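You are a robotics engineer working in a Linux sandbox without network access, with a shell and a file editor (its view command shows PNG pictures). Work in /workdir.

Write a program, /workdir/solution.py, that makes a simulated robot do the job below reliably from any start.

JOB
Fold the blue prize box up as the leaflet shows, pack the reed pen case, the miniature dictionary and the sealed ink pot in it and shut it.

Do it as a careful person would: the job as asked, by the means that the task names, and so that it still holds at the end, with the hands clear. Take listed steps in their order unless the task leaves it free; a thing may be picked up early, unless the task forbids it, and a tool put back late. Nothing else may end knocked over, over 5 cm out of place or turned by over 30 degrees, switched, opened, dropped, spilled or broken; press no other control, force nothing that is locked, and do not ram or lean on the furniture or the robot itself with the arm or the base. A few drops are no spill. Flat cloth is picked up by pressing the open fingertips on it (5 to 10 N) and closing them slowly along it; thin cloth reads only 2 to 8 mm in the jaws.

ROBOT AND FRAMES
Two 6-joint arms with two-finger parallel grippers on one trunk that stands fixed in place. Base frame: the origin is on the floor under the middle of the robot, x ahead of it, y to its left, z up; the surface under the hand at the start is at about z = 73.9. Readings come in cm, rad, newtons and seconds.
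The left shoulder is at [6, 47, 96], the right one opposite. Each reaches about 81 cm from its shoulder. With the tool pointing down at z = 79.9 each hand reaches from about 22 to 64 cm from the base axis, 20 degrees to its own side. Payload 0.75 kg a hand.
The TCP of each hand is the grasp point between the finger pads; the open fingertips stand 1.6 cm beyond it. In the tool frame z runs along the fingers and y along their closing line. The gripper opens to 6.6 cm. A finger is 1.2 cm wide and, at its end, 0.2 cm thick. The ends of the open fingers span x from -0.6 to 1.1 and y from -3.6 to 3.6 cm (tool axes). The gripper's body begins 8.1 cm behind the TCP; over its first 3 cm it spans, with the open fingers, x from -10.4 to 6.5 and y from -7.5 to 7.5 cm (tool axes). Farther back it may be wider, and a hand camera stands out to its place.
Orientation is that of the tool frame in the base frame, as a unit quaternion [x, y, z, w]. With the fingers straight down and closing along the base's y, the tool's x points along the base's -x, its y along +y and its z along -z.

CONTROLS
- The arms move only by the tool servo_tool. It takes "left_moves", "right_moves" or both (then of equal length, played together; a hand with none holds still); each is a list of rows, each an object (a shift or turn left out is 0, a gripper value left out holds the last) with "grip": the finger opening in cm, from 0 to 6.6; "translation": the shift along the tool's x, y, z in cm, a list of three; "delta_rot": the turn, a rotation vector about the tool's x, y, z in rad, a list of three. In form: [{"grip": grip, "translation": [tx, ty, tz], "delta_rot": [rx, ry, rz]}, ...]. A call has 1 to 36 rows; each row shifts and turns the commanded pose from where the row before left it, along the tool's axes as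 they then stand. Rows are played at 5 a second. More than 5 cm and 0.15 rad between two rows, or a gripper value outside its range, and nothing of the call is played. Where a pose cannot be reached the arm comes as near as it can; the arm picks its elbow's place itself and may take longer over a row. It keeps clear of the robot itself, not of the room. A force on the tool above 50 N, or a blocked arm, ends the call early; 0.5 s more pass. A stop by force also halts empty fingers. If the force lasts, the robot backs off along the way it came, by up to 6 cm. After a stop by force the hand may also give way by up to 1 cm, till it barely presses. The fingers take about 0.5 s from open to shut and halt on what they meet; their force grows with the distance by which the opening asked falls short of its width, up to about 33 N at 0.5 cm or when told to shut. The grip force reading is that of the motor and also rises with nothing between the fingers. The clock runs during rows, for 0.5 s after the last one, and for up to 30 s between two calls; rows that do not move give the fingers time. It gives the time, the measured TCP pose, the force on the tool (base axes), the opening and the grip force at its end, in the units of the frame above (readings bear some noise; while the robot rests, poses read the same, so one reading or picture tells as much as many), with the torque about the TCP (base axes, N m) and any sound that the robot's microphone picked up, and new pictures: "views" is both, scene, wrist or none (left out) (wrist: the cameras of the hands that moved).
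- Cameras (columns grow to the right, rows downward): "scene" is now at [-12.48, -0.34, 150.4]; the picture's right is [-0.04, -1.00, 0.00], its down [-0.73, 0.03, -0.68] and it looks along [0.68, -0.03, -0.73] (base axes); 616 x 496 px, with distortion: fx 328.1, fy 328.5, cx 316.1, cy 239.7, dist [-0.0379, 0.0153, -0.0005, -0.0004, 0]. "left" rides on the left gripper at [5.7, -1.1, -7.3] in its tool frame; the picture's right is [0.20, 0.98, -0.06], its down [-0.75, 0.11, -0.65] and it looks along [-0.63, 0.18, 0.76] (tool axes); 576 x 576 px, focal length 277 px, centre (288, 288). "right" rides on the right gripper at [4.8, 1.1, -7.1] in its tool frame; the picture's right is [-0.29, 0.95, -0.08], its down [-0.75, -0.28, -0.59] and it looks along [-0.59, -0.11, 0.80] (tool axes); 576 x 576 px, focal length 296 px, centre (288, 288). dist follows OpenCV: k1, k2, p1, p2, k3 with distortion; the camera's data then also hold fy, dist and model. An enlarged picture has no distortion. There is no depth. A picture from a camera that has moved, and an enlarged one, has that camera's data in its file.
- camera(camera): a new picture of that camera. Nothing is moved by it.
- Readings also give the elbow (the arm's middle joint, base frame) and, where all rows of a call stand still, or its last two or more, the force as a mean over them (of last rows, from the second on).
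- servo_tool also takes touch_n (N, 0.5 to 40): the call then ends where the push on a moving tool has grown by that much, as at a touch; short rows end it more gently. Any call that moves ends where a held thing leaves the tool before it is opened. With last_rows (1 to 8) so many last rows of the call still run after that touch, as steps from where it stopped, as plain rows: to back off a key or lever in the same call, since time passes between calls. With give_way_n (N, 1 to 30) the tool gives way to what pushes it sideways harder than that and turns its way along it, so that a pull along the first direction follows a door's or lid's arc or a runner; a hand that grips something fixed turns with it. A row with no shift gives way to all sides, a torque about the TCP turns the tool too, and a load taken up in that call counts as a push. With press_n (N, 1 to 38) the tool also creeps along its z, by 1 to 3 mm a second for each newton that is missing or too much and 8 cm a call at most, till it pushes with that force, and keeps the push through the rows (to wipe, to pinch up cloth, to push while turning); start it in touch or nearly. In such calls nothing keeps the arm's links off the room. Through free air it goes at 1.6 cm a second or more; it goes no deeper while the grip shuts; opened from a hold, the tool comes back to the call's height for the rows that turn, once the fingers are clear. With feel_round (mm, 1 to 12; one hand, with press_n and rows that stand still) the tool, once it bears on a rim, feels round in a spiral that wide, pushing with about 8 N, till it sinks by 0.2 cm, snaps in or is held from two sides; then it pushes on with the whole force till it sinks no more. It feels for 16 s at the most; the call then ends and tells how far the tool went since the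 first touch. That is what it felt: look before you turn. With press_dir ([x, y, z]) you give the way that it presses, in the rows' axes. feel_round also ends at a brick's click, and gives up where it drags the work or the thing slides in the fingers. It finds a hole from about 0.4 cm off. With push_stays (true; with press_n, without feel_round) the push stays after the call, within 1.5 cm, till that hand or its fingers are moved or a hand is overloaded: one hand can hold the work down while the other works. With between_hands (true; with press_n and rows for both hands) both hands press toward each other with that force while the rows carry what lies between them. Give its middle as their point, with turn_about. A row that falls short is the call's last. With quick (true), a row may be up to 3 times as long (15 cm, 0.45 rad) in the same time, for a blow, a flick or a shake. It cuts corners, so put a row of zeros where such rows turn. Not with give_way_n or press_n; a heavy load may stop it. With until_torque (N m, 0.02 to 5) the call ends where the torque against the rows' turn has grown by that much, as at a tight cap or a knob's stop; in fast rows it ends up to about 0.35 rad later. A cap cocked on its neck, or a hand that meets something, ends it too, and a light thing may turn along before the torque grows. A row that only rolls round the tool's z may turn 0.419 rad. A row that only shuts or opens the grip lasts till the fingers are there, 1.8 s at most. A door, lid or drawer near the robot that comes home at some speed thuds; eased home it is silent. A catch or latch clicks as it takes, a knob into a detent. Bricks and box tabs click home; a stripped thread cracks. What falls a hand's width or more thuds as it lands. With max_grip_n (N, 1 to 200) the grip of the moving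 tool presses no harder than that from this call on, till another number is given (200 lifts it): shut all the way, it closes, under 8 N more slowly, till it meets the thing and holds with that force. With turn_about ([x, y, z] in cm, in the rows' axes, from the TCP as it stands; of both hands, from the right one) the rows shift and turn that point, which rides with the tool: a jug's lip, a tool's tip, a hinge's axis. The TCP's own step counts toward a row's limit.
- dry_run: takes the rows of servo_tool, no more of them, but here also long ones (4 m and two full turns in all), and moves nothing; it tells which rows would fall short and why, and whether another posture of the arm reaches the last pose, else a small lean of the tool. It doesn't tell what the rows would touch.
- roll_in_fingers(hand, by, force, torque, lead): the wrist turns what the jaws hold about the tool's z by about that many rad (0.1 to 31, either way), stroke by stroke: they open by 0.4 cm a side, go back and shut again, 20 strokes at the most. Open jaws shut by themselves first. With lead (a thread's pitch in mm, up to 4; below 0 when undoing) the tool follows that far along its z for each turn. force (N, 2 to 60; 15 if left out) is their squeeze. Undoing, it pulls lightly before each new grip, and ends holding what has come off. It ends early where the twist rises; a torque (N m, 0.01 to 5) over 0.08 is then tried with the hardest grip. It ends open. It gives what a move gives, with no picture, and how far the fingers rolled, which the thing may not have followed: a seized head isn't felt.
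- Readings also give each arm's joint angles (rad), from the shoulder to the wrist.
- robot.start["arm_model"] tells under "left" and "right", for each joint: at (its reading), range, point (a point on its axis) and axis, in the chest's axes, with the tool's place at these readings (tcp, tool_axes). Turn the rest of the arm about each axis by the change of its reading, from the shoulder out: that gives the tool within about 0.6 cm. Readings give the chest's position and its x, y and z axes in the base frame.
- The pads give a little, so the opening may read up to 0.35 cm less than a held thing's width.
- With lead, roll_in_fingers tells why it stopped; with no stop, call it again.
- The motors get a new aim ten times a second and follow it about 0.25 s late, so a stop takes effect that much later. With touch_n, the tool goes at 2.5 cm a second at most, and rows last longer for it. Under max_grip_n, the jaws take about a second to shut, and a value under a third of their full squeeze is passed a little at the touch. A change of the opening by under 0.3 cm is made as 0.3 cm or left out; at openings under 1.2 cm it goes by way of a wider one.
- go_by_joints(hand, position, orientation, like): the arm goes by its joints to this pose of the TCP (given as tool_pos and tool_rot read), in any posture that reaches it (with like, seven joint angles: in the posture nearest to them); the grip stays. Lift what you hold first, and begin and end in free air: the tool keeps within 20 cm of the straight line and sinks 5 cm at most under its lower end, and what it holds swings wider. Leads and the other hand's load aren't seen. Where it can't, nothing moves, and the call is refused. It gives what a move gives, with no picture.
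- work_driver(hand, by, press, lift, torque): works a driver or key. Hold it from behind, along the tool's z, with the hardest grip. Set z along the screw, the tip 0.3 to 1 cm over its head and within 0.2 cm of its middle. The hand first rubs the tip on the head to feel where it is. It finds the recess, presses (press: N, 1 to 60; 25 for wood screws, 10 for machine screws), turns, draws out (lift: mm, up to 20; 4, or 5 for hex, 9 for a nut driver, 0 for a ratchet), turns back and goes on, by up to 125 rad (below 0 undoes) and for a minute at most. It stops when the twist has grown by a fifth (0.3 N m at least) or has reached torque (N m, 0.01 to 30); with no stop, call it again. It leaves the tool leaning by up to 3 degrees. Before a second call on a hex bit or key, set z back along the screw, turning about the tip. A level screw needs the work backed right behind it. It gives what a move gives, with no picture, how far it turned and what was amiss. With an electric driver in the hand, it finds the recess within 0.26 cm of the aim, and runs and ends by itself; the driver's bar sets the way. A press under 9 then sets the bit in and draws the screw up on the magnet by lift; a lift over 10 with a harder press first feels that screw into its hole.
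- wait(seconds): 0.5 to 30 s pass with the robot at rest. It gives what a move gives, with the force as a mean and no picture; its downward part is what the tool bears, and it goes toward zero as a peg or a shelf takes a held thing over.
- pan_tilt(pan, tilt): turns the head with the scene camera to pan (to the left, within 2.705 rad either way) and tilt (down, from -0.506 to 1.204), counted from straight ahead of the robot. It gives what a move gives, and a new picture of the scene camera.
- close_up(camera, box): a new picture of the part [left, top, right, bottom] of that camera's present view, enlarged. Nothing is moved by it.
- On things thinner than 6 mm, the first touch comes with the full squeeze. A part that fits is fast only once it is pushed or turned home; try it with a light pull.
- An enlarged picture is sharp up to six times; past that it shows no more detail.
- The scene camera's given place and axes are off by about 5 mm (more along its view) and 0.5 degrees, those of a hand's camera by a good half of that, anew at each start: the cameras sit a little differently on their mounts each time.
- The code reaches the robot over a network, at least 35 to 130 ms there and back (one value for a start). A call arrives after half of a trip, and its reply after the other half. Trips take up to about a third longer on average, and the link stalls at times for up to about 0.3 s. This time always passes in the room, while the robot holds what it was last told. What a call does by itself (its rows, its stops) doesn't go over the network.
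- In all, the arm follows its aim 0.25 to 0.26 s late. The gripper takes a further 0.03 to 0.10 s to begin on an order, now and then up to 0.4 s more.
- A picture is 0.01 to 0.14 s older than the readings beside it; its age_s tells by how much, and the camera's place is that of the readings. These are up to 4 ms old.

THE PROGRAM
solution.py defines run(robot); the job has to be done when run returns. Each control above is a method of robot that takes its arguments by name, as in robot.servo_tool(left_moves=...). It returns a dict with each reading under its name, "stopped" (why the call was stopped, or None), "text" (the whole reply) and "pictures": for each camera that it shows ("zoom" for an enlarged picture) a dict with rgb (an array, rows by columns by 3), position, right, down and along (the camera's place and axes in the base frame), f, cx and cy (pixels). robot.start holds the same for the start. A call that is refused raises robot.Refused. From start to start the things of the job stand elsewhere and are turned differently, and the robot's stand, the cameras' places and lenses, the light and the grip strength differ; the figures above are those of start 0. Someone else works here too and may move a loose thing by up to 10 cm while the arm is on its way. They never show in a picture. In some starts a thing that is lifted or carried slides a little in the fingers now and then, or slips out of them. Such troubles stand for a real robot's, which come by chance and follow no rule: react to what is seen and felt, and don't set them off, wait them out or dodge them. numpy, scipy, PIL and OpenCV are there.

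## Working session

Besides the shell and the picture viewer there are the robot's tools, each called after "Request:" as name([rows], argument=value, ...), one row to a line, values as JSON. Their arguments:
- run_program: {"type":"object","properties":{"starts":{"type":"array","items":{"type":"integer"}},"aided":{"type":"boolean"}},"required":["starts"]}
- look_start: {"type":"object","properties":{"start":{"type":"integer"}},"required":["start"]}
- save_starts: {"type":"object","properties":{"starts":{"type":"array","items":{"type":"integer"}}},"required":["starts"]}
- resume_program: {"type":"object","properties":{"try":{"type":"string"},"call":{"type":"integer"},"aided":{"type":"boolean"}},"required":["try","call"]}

Start 0 reads:
time_s: 0.0
left_tool_pos: [35.33, 2.36, 102.48]
left_tool_rot: [0.001, 1.0, 0.006, -0.005]
left_wrist_force: [0.6, -0.7, 1.3]
left_ft_torque: [0.06, 0.02, -0.01]
left_width: 6.59
left_grasp_force: 0.0
left_joint angles: [0.988, 0.766, 0.0, 0.501, 0.002, 1.89, 0.986]
left_elbow: [19.8, 25.99, 113.5]
right_tool_pos: [36.83, -32.7, 97.1]
right_tool_rot: [-0.001, 1.0, -0.003, -0.004]
right_wrist_force: [0.0, -0.4, 0.2]
right_ft_torque: [-0.01, 0.01, -0.01]
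right_width: 6.59
right_grasp_force: 0.0
right_joint angles: [0.435, -0.014, 0.0, 1.89, 0.0, 1.276, 0.431]
right_elbow: [11.02, -44.7, 126.1]
chest position: [0.0, -0.01, 96.0]
chest axes: [[1.0, 0.0, 0.0], [0.0, 1.0, 0.0], [0.0, 0.0, 1.0]]
head pan, tilt: [-0.042, 0.817]
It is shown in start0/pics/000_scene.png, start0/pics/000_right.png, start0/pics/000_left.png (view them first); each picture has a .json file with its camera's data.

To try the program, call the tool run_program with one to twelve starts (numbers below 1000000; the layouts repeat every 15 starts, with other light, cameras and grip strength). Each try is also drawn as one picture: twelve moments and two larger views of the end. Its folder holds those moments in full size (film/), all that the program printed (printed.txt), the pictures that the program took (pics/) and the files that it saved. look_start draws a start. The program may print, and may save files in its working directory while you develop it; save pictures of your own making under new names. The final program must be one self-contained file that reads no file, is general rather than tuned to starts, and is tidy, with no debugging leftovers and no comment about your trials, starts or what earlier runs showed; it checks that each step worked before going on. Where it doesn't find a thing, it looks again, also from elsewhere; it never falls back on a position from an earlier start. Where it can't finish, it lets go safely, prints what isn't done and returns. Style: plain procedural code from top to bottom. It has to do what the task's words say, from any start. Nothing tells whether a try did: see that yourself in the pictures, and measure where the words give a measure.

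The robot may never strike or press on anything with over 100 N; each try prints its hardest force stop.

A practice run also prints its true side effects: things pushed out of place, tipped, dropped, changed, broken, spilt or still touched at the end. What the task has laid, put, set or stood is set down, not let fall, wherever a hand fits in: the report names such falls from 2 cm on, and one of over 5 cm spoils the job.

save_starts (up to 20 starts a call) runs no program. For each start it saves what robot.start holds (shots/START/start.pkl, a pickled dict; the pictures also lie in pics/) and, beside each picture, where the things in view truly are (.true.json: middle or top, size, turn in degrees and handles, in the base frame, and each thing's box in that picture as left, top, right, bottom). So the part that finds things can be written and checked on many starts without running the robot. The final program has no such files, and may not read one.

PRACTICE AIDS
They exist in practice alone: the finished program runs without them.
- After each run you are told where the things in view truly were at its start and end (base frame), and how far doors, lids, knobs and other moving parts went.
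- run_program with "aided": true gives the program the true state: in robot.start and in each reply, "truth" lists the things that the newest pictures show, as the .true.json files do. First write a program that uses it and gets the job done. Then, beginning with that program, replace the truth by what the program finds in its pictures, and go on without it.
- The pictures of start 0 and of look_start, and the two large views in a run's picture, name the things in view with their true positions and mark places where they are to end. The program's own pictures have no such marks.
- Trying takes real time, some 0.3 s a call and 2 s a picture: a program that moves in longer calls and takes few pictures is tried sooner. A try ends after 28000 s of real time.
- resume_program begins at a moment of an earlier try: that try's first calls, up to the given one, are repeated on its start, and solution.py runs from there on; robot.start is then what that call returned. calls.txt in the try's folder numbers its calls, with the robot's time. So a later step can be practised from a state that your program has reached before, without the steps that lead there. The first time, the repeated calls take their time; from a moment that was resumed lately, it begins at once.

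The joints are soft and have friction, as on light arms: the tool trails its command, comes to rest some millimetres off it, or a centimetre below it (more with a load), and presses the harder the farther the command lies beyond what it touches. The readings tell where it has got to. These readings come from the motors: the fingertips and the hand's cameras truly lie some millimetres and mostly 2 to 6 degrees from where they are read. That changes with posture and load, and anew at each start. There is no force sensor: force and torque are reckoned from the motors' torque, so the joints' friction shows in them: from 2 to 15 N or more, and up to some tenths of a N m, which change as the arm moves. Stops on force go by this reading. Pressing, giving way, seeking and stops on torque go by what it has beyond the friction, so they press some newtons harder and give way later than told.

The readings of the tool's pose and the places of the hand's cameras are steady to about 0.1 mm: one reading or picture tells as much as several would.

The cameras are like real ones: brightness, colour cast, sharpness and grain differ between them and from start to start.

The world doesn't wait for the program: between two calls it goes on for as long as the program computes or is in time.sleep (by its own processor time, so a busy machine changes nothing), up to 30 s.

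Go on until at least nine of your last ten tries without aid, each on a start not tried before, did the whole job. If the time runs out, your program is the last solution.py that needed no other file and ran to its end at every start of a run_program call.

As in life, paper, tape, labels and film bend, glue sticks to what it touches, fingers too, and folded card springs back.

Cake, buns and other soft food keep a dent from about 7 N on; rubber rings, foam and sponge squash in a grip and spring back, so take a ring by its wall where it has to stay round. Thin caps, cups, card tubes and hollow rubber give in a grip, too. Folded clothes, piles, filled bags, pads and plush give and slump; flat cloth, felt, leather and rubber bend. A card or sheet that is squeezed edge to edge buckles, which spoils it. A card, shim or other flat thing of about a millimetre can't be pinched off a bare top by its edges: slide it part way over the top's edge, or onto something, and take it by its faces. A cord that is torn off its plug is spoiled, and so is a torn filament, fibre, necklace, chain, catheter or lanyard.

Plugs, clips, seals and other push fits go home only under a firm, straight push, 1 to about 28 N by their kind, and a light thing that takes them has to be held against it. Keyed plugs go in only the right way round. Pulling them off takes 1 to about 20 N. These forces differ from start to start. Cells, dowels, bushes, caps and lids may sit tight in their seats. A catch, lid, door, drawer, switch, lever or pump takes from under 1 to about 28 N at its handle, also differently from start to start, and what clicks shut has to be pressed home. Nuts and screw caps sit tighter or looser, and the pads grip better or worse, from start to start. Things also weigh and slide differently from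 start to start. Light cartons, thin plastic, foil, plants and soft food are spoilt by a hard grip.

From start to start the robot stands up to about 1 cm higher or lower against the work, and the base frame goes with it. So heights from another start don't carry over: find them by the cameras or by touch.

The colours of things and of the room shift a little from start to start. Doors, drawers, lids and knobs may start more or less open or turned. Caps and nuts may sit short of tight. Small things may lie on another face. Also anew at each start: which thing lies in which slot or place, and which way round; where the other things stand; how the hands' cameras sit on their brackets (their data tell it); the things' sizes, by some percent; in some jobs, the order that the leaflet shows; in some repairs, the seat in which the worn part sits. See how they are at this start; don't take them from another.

```bash
cd /workdir; ls -laR . | head -50; cat start0/pics/*.json; nproc; python3 -V
```

```text
.:
total 16
drwxr-xr-x  4 agent agent 4096 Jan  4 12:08 .
drwxr-xr-x 22 root  root  4096 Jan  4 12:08 ..
drwxr-xr-x  2 agent agent 4096 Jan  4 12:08 pics
drwxr-xr-x  3 agent agent 4096 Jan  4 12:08 start0

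./pics:
total 8
drwxr-xr-x 2 agent agent 4096 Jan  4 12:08 .
drwxr-xr-x 4 agent agent 4096 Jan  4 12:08 ..

./start0:
total 12
drwxr-xr-x 3 agent agent 4096 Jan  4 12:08 .
drwxr-xr-x 4 agent agent 4096 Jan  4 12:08 ..
drwxr-xr-x 2 agent agent 4096 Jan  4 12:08 pics

./start0/pics:
total 1324
drwxr-xr-x 2 agent agent   4096 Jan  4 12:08 .
drwxr-xr-x 3 agent agent   4096 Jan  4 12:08 ..
-rw-r--r-- 1 agent agent    194 Jan  1  1970 000_left.json
-rw-r--r-- 1 agent agent 527672 Jan  1  1970 000_left.png
-rw-r--r-- 1 agent agent    196 Jan  1  1970 000_right.json
-rw-r--r-- 1 agent agent 439034 Jan  1  1970 000_right.png
-rw-r--r-- 1 agent agent    277 Jan  1  1970 000_scene.json
-rw-r--r-- 1 agent agent 363477 Jan  1  1970 000_scene.png
{"position": [29.68, 1.27, 109.79], "right": [-0.1992, 0.977, 0.0758], "down": [0.7569, 0.1044, 0.6452], "along": [0.6224, 0.1858, -0.7603], "f": 277.4, "cx": 288.0, "cy": 288.0, "age_s": 0.127}{"position": [32.06, -31.45, 104.15], "right": [0.2913, 0.9536, 0.0757], "down": [0.7597, -0.2788, 0.5875], "along": [0.5813, -0.1137, -0.8057], "f": 295.8, "cx": 288.0, "cy": 288.0, "age_s": 0.1}{"position": [-12.48, -0.34, 150.4], "right": [-0.0413, -0.9991, 0.0], "down": [-0.7282, 0.0301, -0.6847], "along": [0.6841, -0.0283, -0.7288], "f": 328.1, "cx": 316.1, "cy": 239.7, "fy": 328.5, "dist": [-0.0379, 0.0153, -0.0005, -0.0004, 0], "model": "radial", "age_s": 0.098}2
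Python 3.13.15
```

View /workdir/start0/pics/000_scene.png

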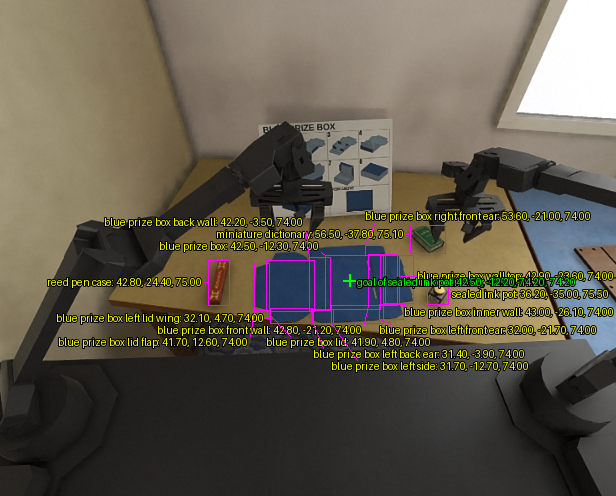

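View /workdir/start0/pics/000_right.png

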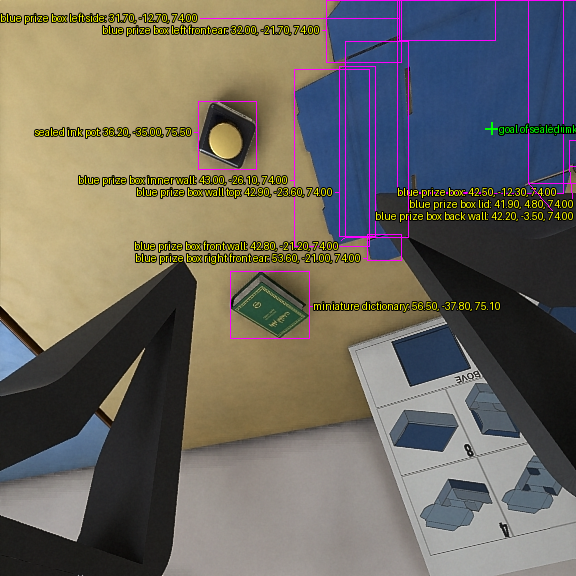

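View /workdir/start0/pics/000_left.png

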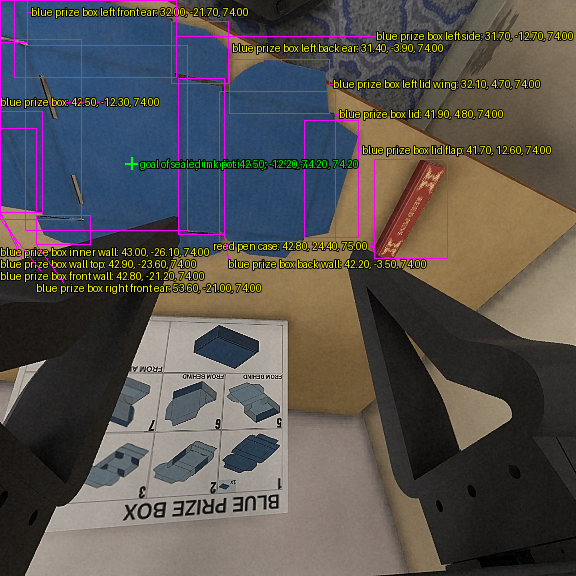

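Request:
save_starts(starts=[0,1,2,3,4,5,6,7,8,9,10,11,12,13,14])

```text
shots/0: start.pkl, pics/000_scene.true.json, pics/000_right.true.json, pics/000_left.true.json
shots/1: start.pkl, pics/000_scene.true.json, pics/000_right.true.json, pics/000_left.true.json
shots/2: start.pkl, pics/000_scene.true.json, pics/000_right.true.json, pics/000_left.true.json
shots/3: start.pkl, pics/000_scene.true.json, pics/000_right.true.json, pics/000_left.true.json
shots/4: start.pkl, pics/000_scene.true.json, pics/000_right.true.json, pics/000_left.true.json
shots/5: start.pkl, pics/000_scene.true.json, pics/000_right.true.json, pics/000_left.true.json
shots/6: start.pkl, pics/000_scene.true.json, pics/000_right.true.json, pics/000_left.true.json
shots/7: start.pkl, pics/000_scene.true.json, pics/000_right.true.json, pics/000_left.true.json
shots/8: start.pkl, pics/000_scene.true.json, pics/000_right.true.json, pics/000_left.true.json
shots/9: start.pkl, pics/000_scene.true.json, pics/000_right.true.json, pics/000_left.true.json
shots/10: start.pkl, pics/000_scene.true.json, pics/000_right.true.json, pics/000_left.true.json
shots/11: start.pkl, pics/000_scene.true.json, pics/000_right.true.json, pics/000_left.true.json
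shots/12: start.pkl, pics/000_scene.true.json, pics/000_right.true.json, pics/000_left.true.json
shots/13: start.pkl, pics/000_scene.true.json, pics/000_right.true.json, pics/000_left.true.json
shots/14: start.pkl, pics/000_scene.true.json, pics/000_right.true.json, pics/000_left.true.json
```

```bash
cd /workdir; ls -R shots/0; cat shots/0/pics/000_scene.true.json; echo; python3 -c "
import pickle
d=pickle.load(open('shots/0/start.pkl','rb'))
for k,v in d.items():
    if k!='pictures': print(k, v)
for k,v in d['pictures'].items():
    print(k, {a:(b if a!='rgb' else b.shape) for a,b in v.items()})
"; pip list 2>/dev/null
```

```text
shots/0:
pics
start.pkl

shots/0/pics:
000_left.json
000_left.png
000_left.true.json
000_right.json
000_right.png
000_right.true.json
000_scene.json
000_scene.png
000_scene.true.json
{"time_s": 0.0, "things": [{"name": "blue prize box", "centre": [42.5, -12.3, 74.0], "size": [17.3, 13.3, 0.3], "yaw": 2.0, "tilt": 0, "foot_top_z": [73.9, 74.2], "box": [325, 255, 380, 309]}, {"name": "reed pen case", "centre": [42.8, 24.4, 75.0], "size": [13.8, 2.8, 2.2], "yaw": -2.0, "tilt": 0, "foot_top_z": [73.9, 76.1], "box": [208, 260, 229, 305]}, {"name": "blue prize box inside", "top": [42.5, -12.2, 74.2], "size": [14.6, 9.6], "yaw": 2.0}, {"name": "miniature dictionary", "centre": [56.5, -37.8, 75.1], "size": [5.5, 8.4, 2.4], "yaw": -62.0, "tilt": 0, "foot_top_z": [73.9, 76.3], "box": [410, 225, 445, 253]}, {"name": "sealed ink pot", "centre": [36.2, -35.0, 75.5], "size": [4.1, 4.1, 3.3], "yaw": -133.0, "tilt": 0, "foot_top_z": [73.9, 77.2], "box": [427, 284, 448, 304]}, {"name": "blue prize box inner wall", "centre": [43.0, -26.1, 74.0], "handles": [[43.0, -27.4, 74.0]], "moves": "turns", "axis": [-1.0, -0.03, 0.0], "pivot": [42.9, -24.0, 74.0], "now":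 0.0, "shut_open": [90.0, 0.0], "box": [385, 255, 413, 303]}, {"name": "blue prize box wall top", "centre": [42.9, -23.6, 74.0], "moves": "turns", "axis": [-1.0, -0.03, 0.0], "pivot": [42.9, -23.3, 74.0], "now": -0.0, "shut_open": [90.0, 0.0], "box": [383, 255, 399, 303]}, {"name": "blue prize box left front ear", "centre": [32.0, -21.7, 74.0], "handles": [[33.0, -23.8, 74.0]], "moves": "turns", "axis": [-1.0, -0.03, 0.0], "pivot": [31.9, -19.0, 74.0], "now": -0.0, "shut_open": [90.0, 0.0], "box": [379, 304, 403, 319]}, {"name": "blue prize box front wall", "centre": [42.8, -21.2, 74.0], "moves": "turns", "axis": [-1.0, -0.03, 0.0], "pivot": [42.7, -19.0, 74.0], "now": -0.0, "shut_open": [90.0, 0.0], "box": [368, 254, 397, 305]}, {"name": "blue prize box left lid wing", "centre": [32.1, 4.7, 74.0], "handles": [[31.0, 5.7, 74.0]], "moves": "turns", "axis": [-0.03, 1.0, 0.0], "pivot": [33.7, 4.5, 74.0], "now": 0.0, "shut_open": [90.0, 0.0], "box": [270, 308, 312, 323]}, {"name": "blue prize box lid", "centre": [41.9, 4.8, 74.0], "moves": "turns", "axis": [1.0, 0.03, 0.0], "pivot": [42.1, -1.4, 74.0], "now": -0.0, "shut_open": [90.0, 0.0], "box": [266, 260, 314, 311]}, {"name": "blue prize box left back ear", "centre": [31.4, -3.9, 74.0], "handles": [[32.2, -2.1, 74.0]], "moves": "turns", "axis": [1.0, 0.03, 0.0], "pivot": [31.4, -6.4, 74.0], "now": 0.0, "shut_open": [90.0, 0.0], "box": [313, 309, 333, 323]}, {"name": "blue prize box back wall", "centre": [42.2, -3.5, 74.0], "moves": "turns", "axis": [1.0, 0.03, 0.0], "pivot": [42.3, -5.7, 74.0], "now": -0.0, "shut_open": [90.0, 0.0], "box": [309, 257, 330, 310]}, {"name": "blue prize box left side", "centre": [31.7, -12.7, 74.0], "moves": "turns", "axis": [-0.03, 1.0, 0.0], "pivot": [33.9, -12.6, 74.0], "now": 0.0, "shut_open":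 [90.0, 0.0], "box": [331, 305, 383, 323]}, {"name": "blue prize box lid flap", "centre": [41.7, 12.6, 74.0], "handles": [[41.6, 13.6, 74.0]], "moves": "turns", "axis": [1.0, 0.03, 0.0], "pivot": [41.7, 10.9, 74.0], "now": 0.0, "shut_open": [90.0, 0.0], "box": [254, 263, 269, 310]}, {"name": "blue prize box right front ear", "centre": [53.6, -21.0, 74.0], "handles": [[53.3, -23.1, 74.0]], "moves": "turns", "axis": [-1.0, -0.03, 0.0], "pivot": [53.6, -18.3, 74.0], "now": -0.0, "shut_open": [90.0, 0.0], "box": [365, 245, 385, 255]}]}
stopped None
text time_s: 0.0
left_tool_pos: [35.33, 2.36, 102.48]
left_tool_rot: [0.001, 1.0, 0.006, -0.005]
left_wrist_force: [0.6, -0.7, 1.3]
left_ft_torque: [0.06, 0.02, -0.01]
left_width: 6.59
left_grasp_force: 0.0
left_joint angles: [0.988, 0.766, 0.0, 0.501, 0.002, 1.89, 0.986]
left_elbow: [19.8, 25.99, 113.5]
right_tool_pos: [36.83, -32.7, 97.1]
right_tool_rot: [-0.001, 1.0, -0.003, -0.004]
right_wrist_force: [0.0, -0.4, 0.2]
right_ft_torque: [-0.01, 0.01, -0.01]
right_width: 6.59
right_grasp_force: 0.0
right_joint angles: [0.435, -0.014, 0.0, 1.89, 0.0, 1.276, 0.431]
right_elbow: [11.02, -44.7, 126.1]
chest position: [0.0, -0.01, 96.0]
chest axes: [[1.0, 0.0, 0.0], [0.0, 1.0, 0.0], [0.0, 0.0, 1.0]]
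head pan, tilt: [-0.042, 0.817]
time_s 0.0
left_tool_pos [35.33, 2.36, 102.48]
left_tool_rot [0.001, 1.0, 0.006, -0.005]
left_wrist_force [0.6, -0.7, 1.3]
left_ft_torque [0.06, 0.02, -0.01]
left_width 6.59
left_grasp_force 0.0
left_joint angles [0.988, 0.766, 0.0, 0.501, 0.002, 1.89, 0.986]
left_elbow [19.8, 25.99, 113.5]
right_tool_pos [36.83, -32.7, 97.1]
right_tool_rot [-0.001, 1.0, -0.003, -0.004]
right_wrist_force [0.0, -0.4, 0.2]
right_ft_torque [-0.01, 0.01, -0.01]
right_width 6.59
right_grasp_force 0.0
right_joint angles [0.435, -0.014, 0.0, 1.89, 0.0, 1.276, 0.431]
right_elbow [11.02, -44.7, 126.1]
chest position [0.0, -0.01, 96.0]
chest axes [[1.0, 0.0, 0.0], [0.0, 1.0, 0.0], [0.0, 0.0, 1.0]]
head pan, tilt [-0.042, 0.817]
arm_model {'left': {'at': [0.98838, 0.76637, 0.0, 0.50108, 0.00262, 1.89002, 0.98629], 'range': [[-3.05433, 3.05433], [-1.81514, 1.22173], [0.0, 0.0], [0.03491, 3.10669], [-3.05433, 3.05433], [-1.8326, 2.19911], [-3.05433, 3.05433]], 'point': [[6.0, 47.0, -4.8], [6.0, 47.0, 0.0], [6.0, 47.0, 0.0], [19.8, 26.04, 17.48], [30.3, 10.1, 23.46], [35.55, 2.13, 26.44], [35.44, 2.26, 15.97]], 'axis': [[0.0, 0.0, -1.0], [0.8351, 0.5501, 0.0], [0.0, 0.0, 0.0], [0.8351, 0.5501, 0.0], [-0.5249, 0.797, -0.2987], [0.8356, 0.5494, -0.0025], [0.0108, -0.0119, 0.9999]], 'slides': [False, False, False, False, False, False, False], 'tcp': [35.34, 2.37, 6.47], 'tool_axes': [[-0.9999, 0.0021, 0.01], [0.0022, 0.9999, 0.0119], [-0.01, 0.0119, -0.9999]]}, 'right': {'at': [0.43441, -0.01344, 0.0, 1.88932, -0.00035, 1.27601, 0.4311], 'range': [[-3.05433, 3.05433], [-1.81514, 1.22173], [0.0, 0.0], [0.03491, 3.10669], [-3.05433, 3.05433], [-1.8326, 2.19911], [-3.05433, 3.05433]], 'point': [[6.0, -47.0, -4.81], [6.0, -47.0, 0.0], [6.0, -47.0, 0.0], [11.04, -44.66, 30.08],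 [28.34, -36.63, 24.07], [36.99, -32.62, 21.06], [36.89, -32.67, 10.59]], 'axis': [[0.0, 0.0, 1.0], [-0.4209, 0.9071, 0.0], [0.0, 0.0, 0.0], [-0.4209, 0.9071, 0.0], [0.8652, 0.4015, -0.3005], [-0.421, 0.907, -0.0004], [-0.0093, -0.0047, -0.9999]], 'slides': [False, False, False, False, False, False, False], 'tcp': [36.81, -32.71, 1.09], 'tool_axes': [[-1.0, -0.0026, 0.0085], [-0.0027, 1.0, -0.0047], [-0.0085, -0.0047, -1.0]]}}
scene {'position': array([-12.48,  -0.34, 150.4 ]), 'right': array([-0.0413, -0.9991,  0.    ]), 'down': array([-0.7282,  0.0301, -0.6847]), 'along': array([ 0.6841, -0.0283, -0.7288]), 'f': 328.1, 'cx': 316.1, 'cy': 239.7, 'fy': 328.5, 'dist': array([-0.0379,  0.0153, -0.0005, -0.0004,  0.    ]), 'model': 'radial', 'age_s': 0.098, 'rgb': (496, 616, 3)}
right {'position': array([ 32.06, -31.45, 104.15]), 'right': array([0.2913, 0.9536, 0.0757]), 'down': array([ 0.7597, -0.2788,  0.5875]), 'along': array([ 0.5813, -0.1137, -0.8057]), 'f': 295.8, 'cx': 288.0, 'cy': 288.0, 'age_s': 0.1, 'rgb': (576, 576, 3)}
left {'position': array([ 29.68,   1.27, 109.79]), 'right': array([-0.1992,  0.977 ,  0.0758]), 'down': array([0.7569, 0.1044, 0.6452]), 'along': array([ 0.6224,  0.1858, -0.7603]), 'f': 277.4, 'cx': 288.0, 'cy': 288.0, 'age_s': 0.127, 'rgb': (576, 576, 3)}
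```

```bash
cd /workdir; mkdir -p view; python3 -c "
import pickle, numpy as np
from PIL import Image
ims=[pickle.load(open(f'shots/{i}/start.pkl','rb'))['pictures']['scene']['rgb'] for i in range(15)]
print([i.shape for i in ims])
W=Image.new('RGB',(616*3,496*3))
for i in range(9): W.paste(Image.fromarray(ims[i]),((i%3)*616,(i//3)*496))
W.save('view/a.png')
W=Image.new('RGB',(616*3,496*2))
for i in range(6): W.paste(Image.fromarray(ims[9+i]),((i%3)*616,(i//3)*496))
W.save('view/b.png')
"
```

```text
[(496, 616, 3), (496, 616, 3), (496, 616, 3), (496, 616, 3), (496, 616, 3), (496, 616, 3), (496, 616, 3), (496, 616, 3), (496, 616, 3), (496, 616, 3), (496, 616, 3), (496, 616, 3), (496, 616, 3), (496, 616, 3), (496, 616, 3)]
```

View /workdir/view/a.png

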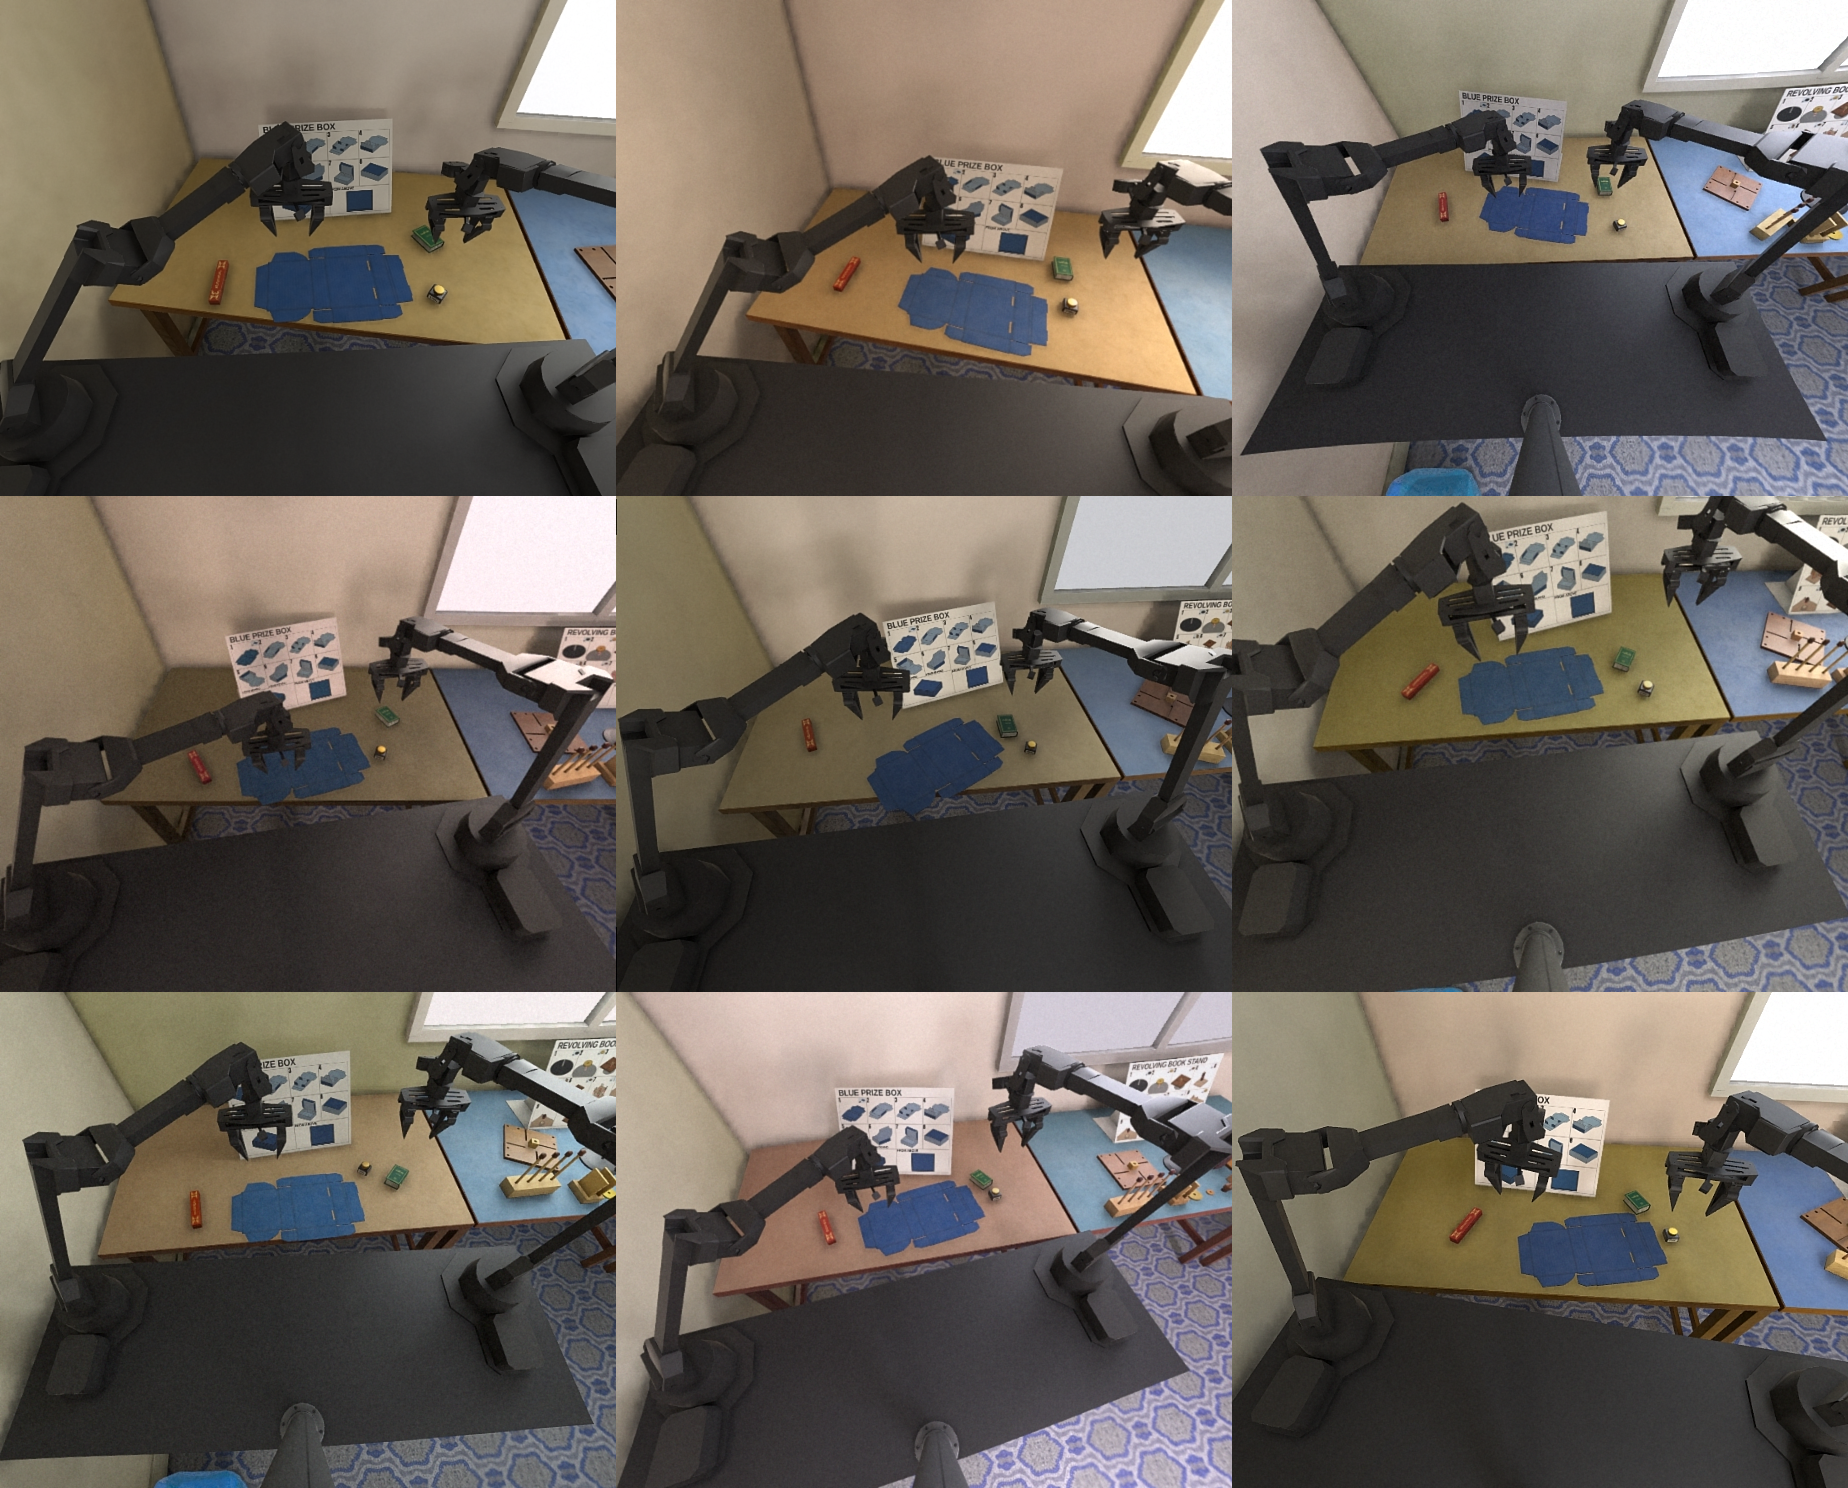

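View /workdir/view/b.png

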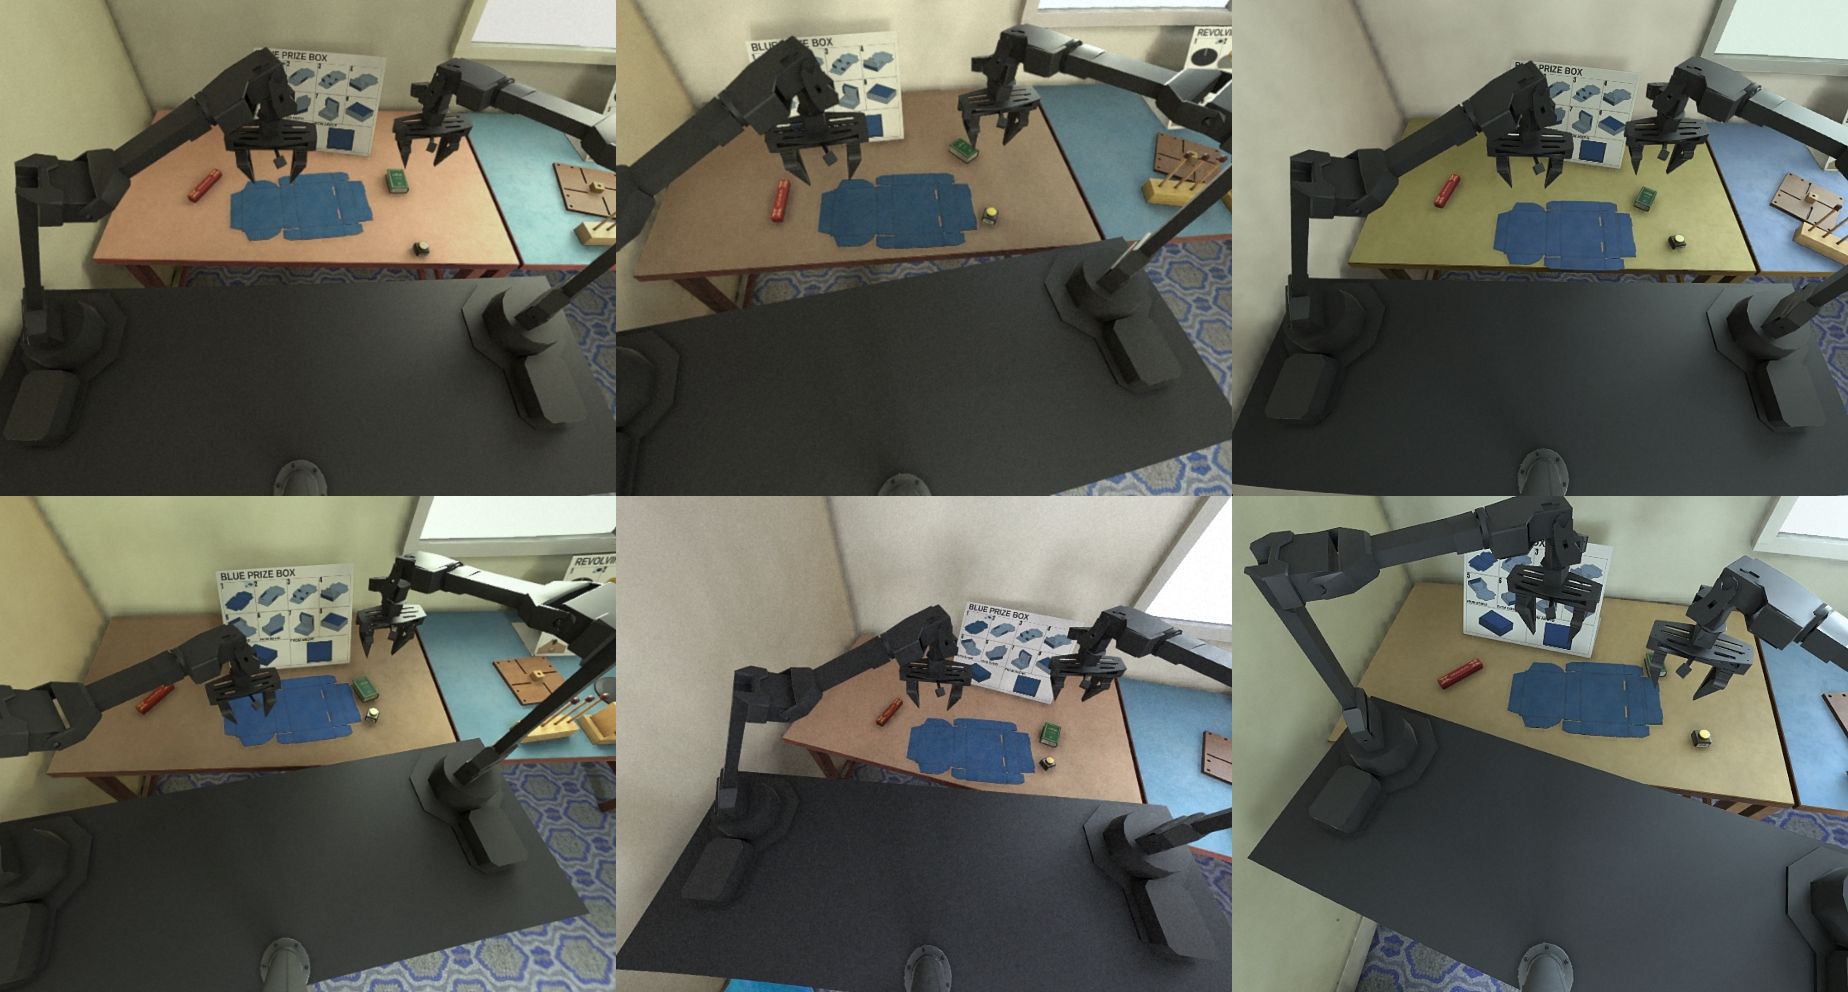

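```bash
cd /workdir; python3 -c "
import json,pickle
for i in range(15):
    th={}
    for c in ['scene','left','right']:
        for t in json.load(open(f'shots/{i}/pics/000_{c}.true.json'))['things']: th[t['name']]=t
    d=pickle.load(open(f'shots/{i}/start.pkl','rb'))
    print(i, 'f',d['pictures']['scene']['f'], d['pictures']['scene']['position'], d['left_tool_pos'],d['right_tool_pos'], d['arm_model']['left']['point'][1])
    for n,t in th.items():
        if 'size' in t: print('   ',n,t.get('centre',t.get('top')),t['size'],t['yaw'])
" | grep -v inside | cut -c1-140 | head -120; python3 -c "
import importlib
for m in ['mujoco','matplotlib','numba','torch','skimage','sklearn','cv2','scipy']:
    try: print(m, importlib.import_module(m).__version__)
    except Exception as e: print(m,'no')
"; which gcc g++ cc
```

```text
0 f 328.1 [-12.48  -0.34 150.4 ] [35.33, 2.36, 102.48] [36.83, -32.7, 97.1] [6.0, 47.0, 0.0]
    blue prize box [42.5, -12.3, 74.0] [17.3, 13.3, 0.3] 2.0
    reed pen case [42.8, 24.4, 75.0] [13.8, 2.8, 2.2] -2.0
    miniature dictionary [56.5, -37.8, 75.1] [5.5, 8.4, 2.4] -62.0
    sealed ink pot [36.2, -35.0, 75.5] [4.1, 4.1, 3.3] -133.0
1 f 311.4 [-12.36   0.72 150.64] [35.46, 2.36, 103.63] [41.97, -40.51, 101.04] [6.0, 47.0, 0.0]
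    blue prize box [43.0, -15.3, 74.6] [17.3, 13.3, 0.3] -11.0
    reed pen case [52.8, 30.1, 75.5] [13.8, 2.8, 2.2] -13.0
    miniature dictionary [60.3, -39.3, 75.7] [5.1, 7.8, 2.7] -96.0
    sealed ink pot [45.2, -38.2, 76.1] [4.1, 4.1, 3.3] -104.0
2 f 232.7 [-1.3830e+01 -7.0000e-02  1.4867e+02] [34.25, 8.98, 97.08] [36.72, -20.0, 98.47] [6.0, 47.0, 0.0]
    blue prize box [44.9, -3.7, 73.3] [17.3, 13.3, 0.3] -10.0
    reed pen case [47.9, 38.5, 74.3] [13.8, 2.8, 2.2] 14.0
    miniature dictionary [58.4, -27.9, 74.6] [5.3, 8.2, 2.8] -91.0
    sealed ink pot [38.2, -31.2, 74.9] [4.1, 4.1, 3.4] -74.0
3 f 285.2 [-12.79  -1.17 149.96] [28.98, -0.08, 94.89] [44.03, -33.71, 99.76] [6.0, 47.0, 0.0]
    blue prize box [44.5, -13.6, 74.5] [17.3, 13.3, 0.3] 8.0
    reed pen case [46.8, 25.6, 75.5] [13.8, 2.8, 2.2] 26.0
    miniature dictionary [60.0, -43.0, 75.7] [5.3, 8.1, 2.6] -70.0
    sealed ink pot [43.0, -34.9, 76.1] [3.9, 3.9, 3.4] -120.0
4 f 294.5 [-12.87  -1.08 149.9 ] [34.7, 7.04, 103.68] [46.35, -31.66, 96.9] [6.0, 47.0, 0.0]
    blue prize box [43.6, -11.6, 74.1] [17.3, 13.3, 0.3] 26.0
    reed pen case [57.6, 34.9, 75.0] [13.8, 2.8, 2.2] 16.0
    miniature dictionary [52.2, -32.3, 75.3] [5.3, 8.1, 2.8] -94.0
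    sealed ink pot [42.1, -37.6, 75.4] [3.6, 3.6, 3.1] -116.0
5 f 301.5 [-14.08  -0.8  148.48] [28.95, 1.92, 107.22] [42.36, -40.82, 104.2] [6.0, 47.0, 0.0]
    blue prize box [46.7, -11.1, 74.7] [17.3, 13.3, 0.3] 5.0
    reed pen case [50.6, 27.3, 75.7] [13.8, 2.8, 2.2] -39.0
    miniature dictionary [51.7, -36.5, 75.8] [4.9, 7.5, 2.5] -123.0
    sealed ink pot [39.5, -40.1, 76.2] [4.0, 4.0, 3.3] -124.0
6 f 276.6 [-14.1   -0.35 148.43] [34.89, 6.2, 103.03] [40.49, -32.13, 102.9] [6.0, 47.0, 0.0]
    blue prize box [40.3, -6.4, 74.6] [17.3, 13.3, 0.3] 4.0
    reed pen case [40.1, 31.8, 75.5] [13.8, 2.8, 2.2] 10.0
    miniature dictionary [50.1, -36.1, 75.8] [5.1, 7.9, 2.8] -127.0
    sealed ink pot [54.5, -25.7, 76.2] [3.9, 3.9, 3.5] -128.0
7 f 266.6 [-13.94  -1.89 148.83] [35.34, 0.83, 95.28] [37.29, -37.34, 104.83] [6.0, 47.0, 0.0]
    blue prize box [44.2, -18.8, 75.0] [17.3, 13.3, 0.3] 4.0
    reed pen case [47.4, 19.0, 75.9] [13.8, 2.8, 2.2] 10.0
    miniature dictionary [53.6, -39.7, 76.2] [4.9, 7.4, 2.6] -66.0
    sealed ink pot [45.1, -41.8, 76.5] [3.8, 3.8, 3.3] -88.0
8 f 318.8 [-13.15   1.33 149.58] [32.89, 13.12, 104.35] [36.2, -21.02, 103.75] [6.0, 47.0, 0.0]
    blue prize box [47.6, -10.0, 73.1] [17.3, 13.3, 0.3] 17.0
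    reed pen case [47.5, 34.0, 74.1] [13.8, 2.8, 2.2] -17.0
    miniature dictionary [66.7, -18.4, 74.4] [4.9, 7.6, 2.7] -54.0
    sealed ink pot [54.6, -28.8, 74.6] [4.0, 4.0, 3.1] -79.0
9 f 309.9 [-13.5   -0.17 149.03] [28.81, 3.6, 107.06] [38.94, -29.0, 100.72] [6.0, 47.0, 0.0]
    blue prize box [49.0, -7.7, 74.9] [17.3, 13.3, 0.3] 4.0
    reed pen case [56.9, 27.8, 75.9] [13.8, 2.8, 2.2] -32.0
    miniature dictionary [56.7, -33.8, 76.1] [5.5, 8.4, 2.6] -91.0
    sealed ink pot [30.9, -35.5, 76.4] [3.6, 3.6, 3.1] -85.0
10 f 337.7 [-13.64  -1.51 149.05] [28.86, 3.32, 106.63] [36.73, -30.08, 101.38] [6.0, 47.0, 0.0]
    blue prize box [42.3, -16.5, 74.7] [17.3, 13.3, 0.3] -9.0
    reed pen case [52.0, 20.1, 75.7] [13.8, 2.8, 2.2] -10.0
    miniature dictionary [60.5, -35.7, 75.9] [5.1, 7.8, 2.6] -59.0
    sealed ink pot [34.9, -35.2, 76.2] [3.9, 3.9, 3.1] -122.0
11 f 298.3 [-1.3550e+01  5.0000e-02  1.4896e+02] [28.87, 3.23, 105.97] [34.91, -22.97, 104.39] [6.0, 47.0, 0.0]
    blue prize box [39.3, -10.8, 73.3] [17.3, 13.3, 0.3] -1.0
    reed pen case [55.5, 33.7, 74.2] [13.8, 2.8, 2.2] -16.0
    miniature dictionary [52.6, -32.3, 74.4] [4.9, 7.5, 2.5] -119.0
    sealed ink pot [35.8, -39.3, 74.7] [4.0, 4.0, 3.1] -78.0
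12 f 294.8 [-13.97  -1.34 148.67] [28.91, -1.06, 94.19] [39.3, -35.86, 98.27] [6.0, 47.0, 0.0]
    blue prize box [43.8, -19.6, 74.0] [17.3, 13.3, 0.3] -2.0
    reed pen case [56.4, 27.9, 74.9] [13.8, 2.8, 2.2] -46.0
    miniature dictionary [46.6, -39.7, 75.0] [5.4, 8.3, 2.4] -80.0
    sealed ink pot [36.0, -38.6, 75.4] [3.8, 3.8, 3.2] -124.0
13 f 253.4 [-13.12   0.63 149.51] [28.88, 2.39, 105.16] [36.34, -31.31, 103.23] [6.0, 47.0, 0.0]
    blue prize box [37.5, -15.6, 75.0] [17.3, 13.3, 0.3] -1.0
    reed pen case [50.6, 20.1, 76.0] [13.8, 2.8, 2.2] -26.0
    miniature dictionary [44.6, -38.6, 76.2] [5.3, 8.1, 2.6] -111.0
    sealed ink pot [32.4, -35.3, 76.7] [3.6, 3.6, 3.5] -62.0
14 f 328.6 [-14.31   2.39 148.63] [30.71, 17.73, 105.91] [28.17, -6.93, 103.3] [6.0, 47.0, 0.0]
    blue prize box [45.2, 6.4, 73.2] [17.3, 13.3, 0.3] 16.0
    reed pen case [38.4, 48.3, 74.2] [13.8, 2.8, 2.2] -32.0
    miniature dictionary [61.3, -4.9, 74.4] [4.7, 7.3, 2.6] -68.0
    sealed ink pot [40.0, -21.0, 74.9] [4.0, 4.0, 3.5] -70.0
mujoco 3.10.0
matplotlib no
numba no
torch no
skimage no
sklearn no
cv2 4.12.0
scipy 1.16.1which: no gcc in (/usr/local/sbin:/usr/local/bin:/usr/sbin:/usr/bin:/sbin:/bin)
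which: no g++ in (/usr/local/sbin:/usr/local/bin:/usr/sbin:/usr/bin:/sbin:/bin)
which: no cc in (/usr/local/sbin:/usr/local/bin:/usr/sbin:/usr/bin:/sbin:/bin)
```

```bash
cd /workdir; cat > solution.py <<'EOF'
import numpy as np, json
from PIL import Image
def run(robot):
    print(json.dumps(robot.start['truth']))
    r=robot.servo_tool(left_moves=[{"translation":[0,3,0],"grip":0}]*10, right_moves=[{"translation":[0,-1.5,0]}]*10, views="both")
    print(r['text'])
    print(json.dumps(r['truth']))
    for i,b in enumerate([[250,110,400,230],[255,125,330,190],[320,120,395,185],[255,160,330,225],[320,155,395,220],[240,220,430,350],[245,235,345,335],[325,235,425,335]]):
        r=robot.close_up(camera="scene",box=b)
        p=r['pictures']['zoom']
        print({k:(v if k!='rgb' else v.shape) for k,v in p.items()})
    print(r['text'])
EOF
```

```text
(no output)
```

Request:
run_program(starts=[0], aided=true)

```text
start 0: the program ran to its end; ended at 3 s after 9 calls; force stops 0; side effects: none; picture: runs/002_start0/film.png
truly, at the start (base frame, cm): blue prize box middle [42.5, -12.3, 74.0], turned 2.0 degrees; reed pen case middle [42.8, 24.4, 75.0], turned -2.0 degrees; blue prize box inside top [42.5, -12.2, 74.2], turned 2.0 degrees; miniature dictionary middle [56.5, -37.8, 75.1], turned -62.0 degrees; sealed ink pot middle [36.2, -35.0, 75.5], turned -133.0 degrees; blue prize box inner wall middle [43.0, -26.1, 74.0], turned to 0.0 degrees (shut 90.0, open 0.0); blue prize box wall top middle [42.9, -23.6, 74.0], turned to -0.0 degrees (shut 90.0, open 0.0); blue prize box left front ear middle [32.0, -21.7, 74.0], turned to -0.0 degrees (shut 90.0, open 0.0); blue prize box front wall middle [42.8, -21.2, 74.0], turned to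 -0.0 degrees (shut 90.0, open 0.0); blue prize box left lid wing middle [32.1, 4.7, 74.0], turned to 0.0 degrees (shut 90.0, open 0.0); blue prize box lid middle [41.9, 4.8, 74.0], turned to -0.0 degrees (shut 90.0, open 0.0); blue prize box left back ear middle [31.4, -3.9, 74.0], turned to 0.0 degrees (shut 90.0, open 0.0); blue prize box back wall middle [42.2, -3.5, 74.0], turned to -0.0 degrees (shut 90.0, open 0.0); blue prize box left side middle [31.7, -12.7, 74.0], turned to 0.0 degrees (shut 90.0, open 0.0); blue prize box lid flap middle [41.7, 12.6, 74.0], turned to 0.0 degrees (shut 90.0, open 0.0); blue prize box right front ear middle [53.6, -21.0, 74.0], turned to -0.0 degrees (shut 90.0, open 0.0)
truly, at the end (base frame, cm): blue prize box middle [42.5, -12.3, 74.0], turned 2.0 degrees; reed pen case middle [42.8, 24.4, 75.0], turned -2.0 degrees; blue prize box inside top [42.5, -12.2, 74.2], turned 2.0 degrees; miniature dictionary middle [56.5, -37.8, 75.1], turned -62.0 degrees; sealed ink pot middle [36.2, -35.0, 75.5], turned -133.0 degrees; blue prize box inner wall middle [43.0, -26.1, 74.0], turned to 0.0 degrees (shut 90.0, open 0.0); blue prize box wall top middle [42.9, -23.6, 74.0], turned to -0.0 degrees (shut 90.0, open 0.0); blue prize box left front ear middle [32.0, -21.7, 74.0], turned to -0.0 degrees (shut 90.0, open 0.0); blue prize box lid flap middle [41.7, 12.6, 74.0], turned to 0.0 degrees (shut 90.0, open 0.0); blue prize box front wall middle [42.8, -21.2, 74.0], turned to -0.0 degrees (shut 90.0, open 0.0); blue prize box right front ear middle [53.6, -21.0, 74.0], turned to -0.0 degrees (shut 90.0, open 0.0); blue prize box left lid wing middle [32.1, 4.7, 74.0], turned to 0.0 degrees (shut 90.0, open 0.0); blue prize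 box lid middle [41.9, 4.8, 74.0], turned to -0.0 degrees (shut 90.0, open 0.0); blue prize box left side middle [31.7, -12.7, 74.0], turned to 0.0 degrees (shut 90.0, open 0.0); blue prize box right lid wing middle [51.7, 5.4, 74.0], turned to 0.0 degrees (shut 90.0, open 0.0)
truly, parts that move: blue prize box inner wall turns from 90 (shut) to 0 (open) degrees: 0 at the start, 0 to 0 on the way, 0 at the end; blue prize box wall top turns from 90 (shut) to 0 (open) degrees: -0 at the start, -0 to -0 on the way, -0 at the end; blue prize box left front ear turns from 90 (shut) to 0 (open) degrees: -0 at the start, -0 to -0 on the way, -0 at the end; blue prize box front wall turns from 90 (shut) to 0 (open) degrees: -0 at the start, -0 to -0 on the way, -0 at the end; blue prize box left lid wing turns from 90 (shut) to 0 (open) degrees: 0 at the start, 0 to 0 on the way, 0 at the end; blue prize box lid turns from 90 (shut) to 0 (open) degrees: -0 at the start, -0 to -0 on the way, -0 at the end; blue prize box left back ear turns from 90 (shut) to 0 (open) degrees: 0 at the start, 0 to 0 on the way, 0 at the end; blue prize box back wall turns from 90 (shut) to 0 (open) degrees: -0 at the start, -0 to -0 on the way, -0 at the end
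, 0.0]}, {"name": "blue prize box left side", "centre": [31.7, -12.7, 74.0], "moves": "turns", "axis": [-0.03, 1.0, 0.0], "pivot": [33.9, -12.6, 74.0], "now": 0.0, "shut_open": [90.0, 0.0]}, {"name": "blue prize box right lid wing", "centre": [51.7, 5.4, 74.0], "handles": [[52.8, 6.4, 74.0]], "moves": "turns", "axis": [0.03, -1.0, 0.0], "pivot": [50.1, 5.1, 74.0], "now": 0.0, "shut_open": [90.0, 0.0]}]
{'position': array([-12.48,  -0.34, 150.4 ]), 'right': array([-0.0413, -0.9991,  0.    ]), 'down': array([-0.7282,  0.0301, -0.6847]), 'along': array([ 0.6841, -0.0283, -0.7288]), 'f': 1337.3, 'cx': 271.1, 'cy': 535.9, 'age_s': 0.1, 'rgb': (500, 616, 3)}
{'position': array([-12.48,  -0.34, 150.4 ]), 'right': array([-0.0413, -0.9991,  0.    ]), 'down': array([-0.7282,  0.0301, -0.6847]), 'along': array([ 0.6841, -0.0283, -0.7288]), 'f': 2506.4, 'cx': 488.9, 'cy': 879.6, 'age_s': 0.114, 'rgb': (500, 616, 3)}
{'position': array([-12.48,  -0.34, 150.4 ]), 'right': array([-0.0413, -0.9991,  0.    ]), 'down': array([-0.7282,  0.0301, -0.6847]), 'along': array([ 0.6841, -0.0283, -0.7288]), 'f': 2503.2, 'cx': -10.0, 'cy': 917.8, 'age_s': 0.104, 'rgb': (500, 616, 3)}
{'position': array([-12.48,  -0.34, 150.4 ]), 'right': array([-0.0413, -0.9991,  0.    ]), 'down': array([-0.7282,  0.0301, -0.6847]), 'along': array([ 0.6841, -0.0283, -0.7288]), 'f': 2519.4, 'cx': 489.7, 'cy': 613.2, 'age_s': 0.117, 'rgb': (500, 616, 3)}
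{'position': array([-12.48,  -0.34, 150.4 ]), 'right': array([-0.0413, -0.9991,  0.    ]), 'down': array([-0.7282,  0.0301, -0.6847]), 'along': array([ 0.6841, -0.0283, -0.7288]), 'f': 2516.1, 'cx': -11.0, 'cy': 651.3, 'age_s': 0.097, 'rgb': (500, 616, 3)}
{'position': array([-12.48,  -0.34, 150.4 ]), 'right': array([-0.0413, -0.9991,  0.    ]), 'down': array([-0.7282,  0.0301, -0.6847]), 'along': array([ 0.6841, -0.0283, -0.7288]), 'f': 1055.5, 'cx': 246.2, 'cy': 103.0, 'age_s': 0.12, 'rgb': (500, 616, 3)}
{'position': array([-12.48,  -0.34, 150.4 ]), 'right': array([-0.0413, -0.9991,  0.    ]), 'down': array([-0.7282,  0.0301, -0.6847]), 'along': array([ 0.6841, -0.0283, -0.7288]), 'f': 1635.8, 'cx': 413.5, 'cy': 23.5, 'age_s': 0.1, 'rgb': (500, 616, 3)}
{'position': array([-12.48,  -0.34, 150.4 ]), 'right': array([-0.0413, -0.9991,  0.    ]), 'down': array([-0.7282,  0.0301, -0.6847]), 'along': array([ 0.6841, -0.0283, -0.7288]), 'f': 1631.7, 'cx': 12.9, 'cy': 23.4, 'age_s': 0.097, 'rgb': (500, 616, 3)}
4.97 times; it has an f, cx and cy of its own
```

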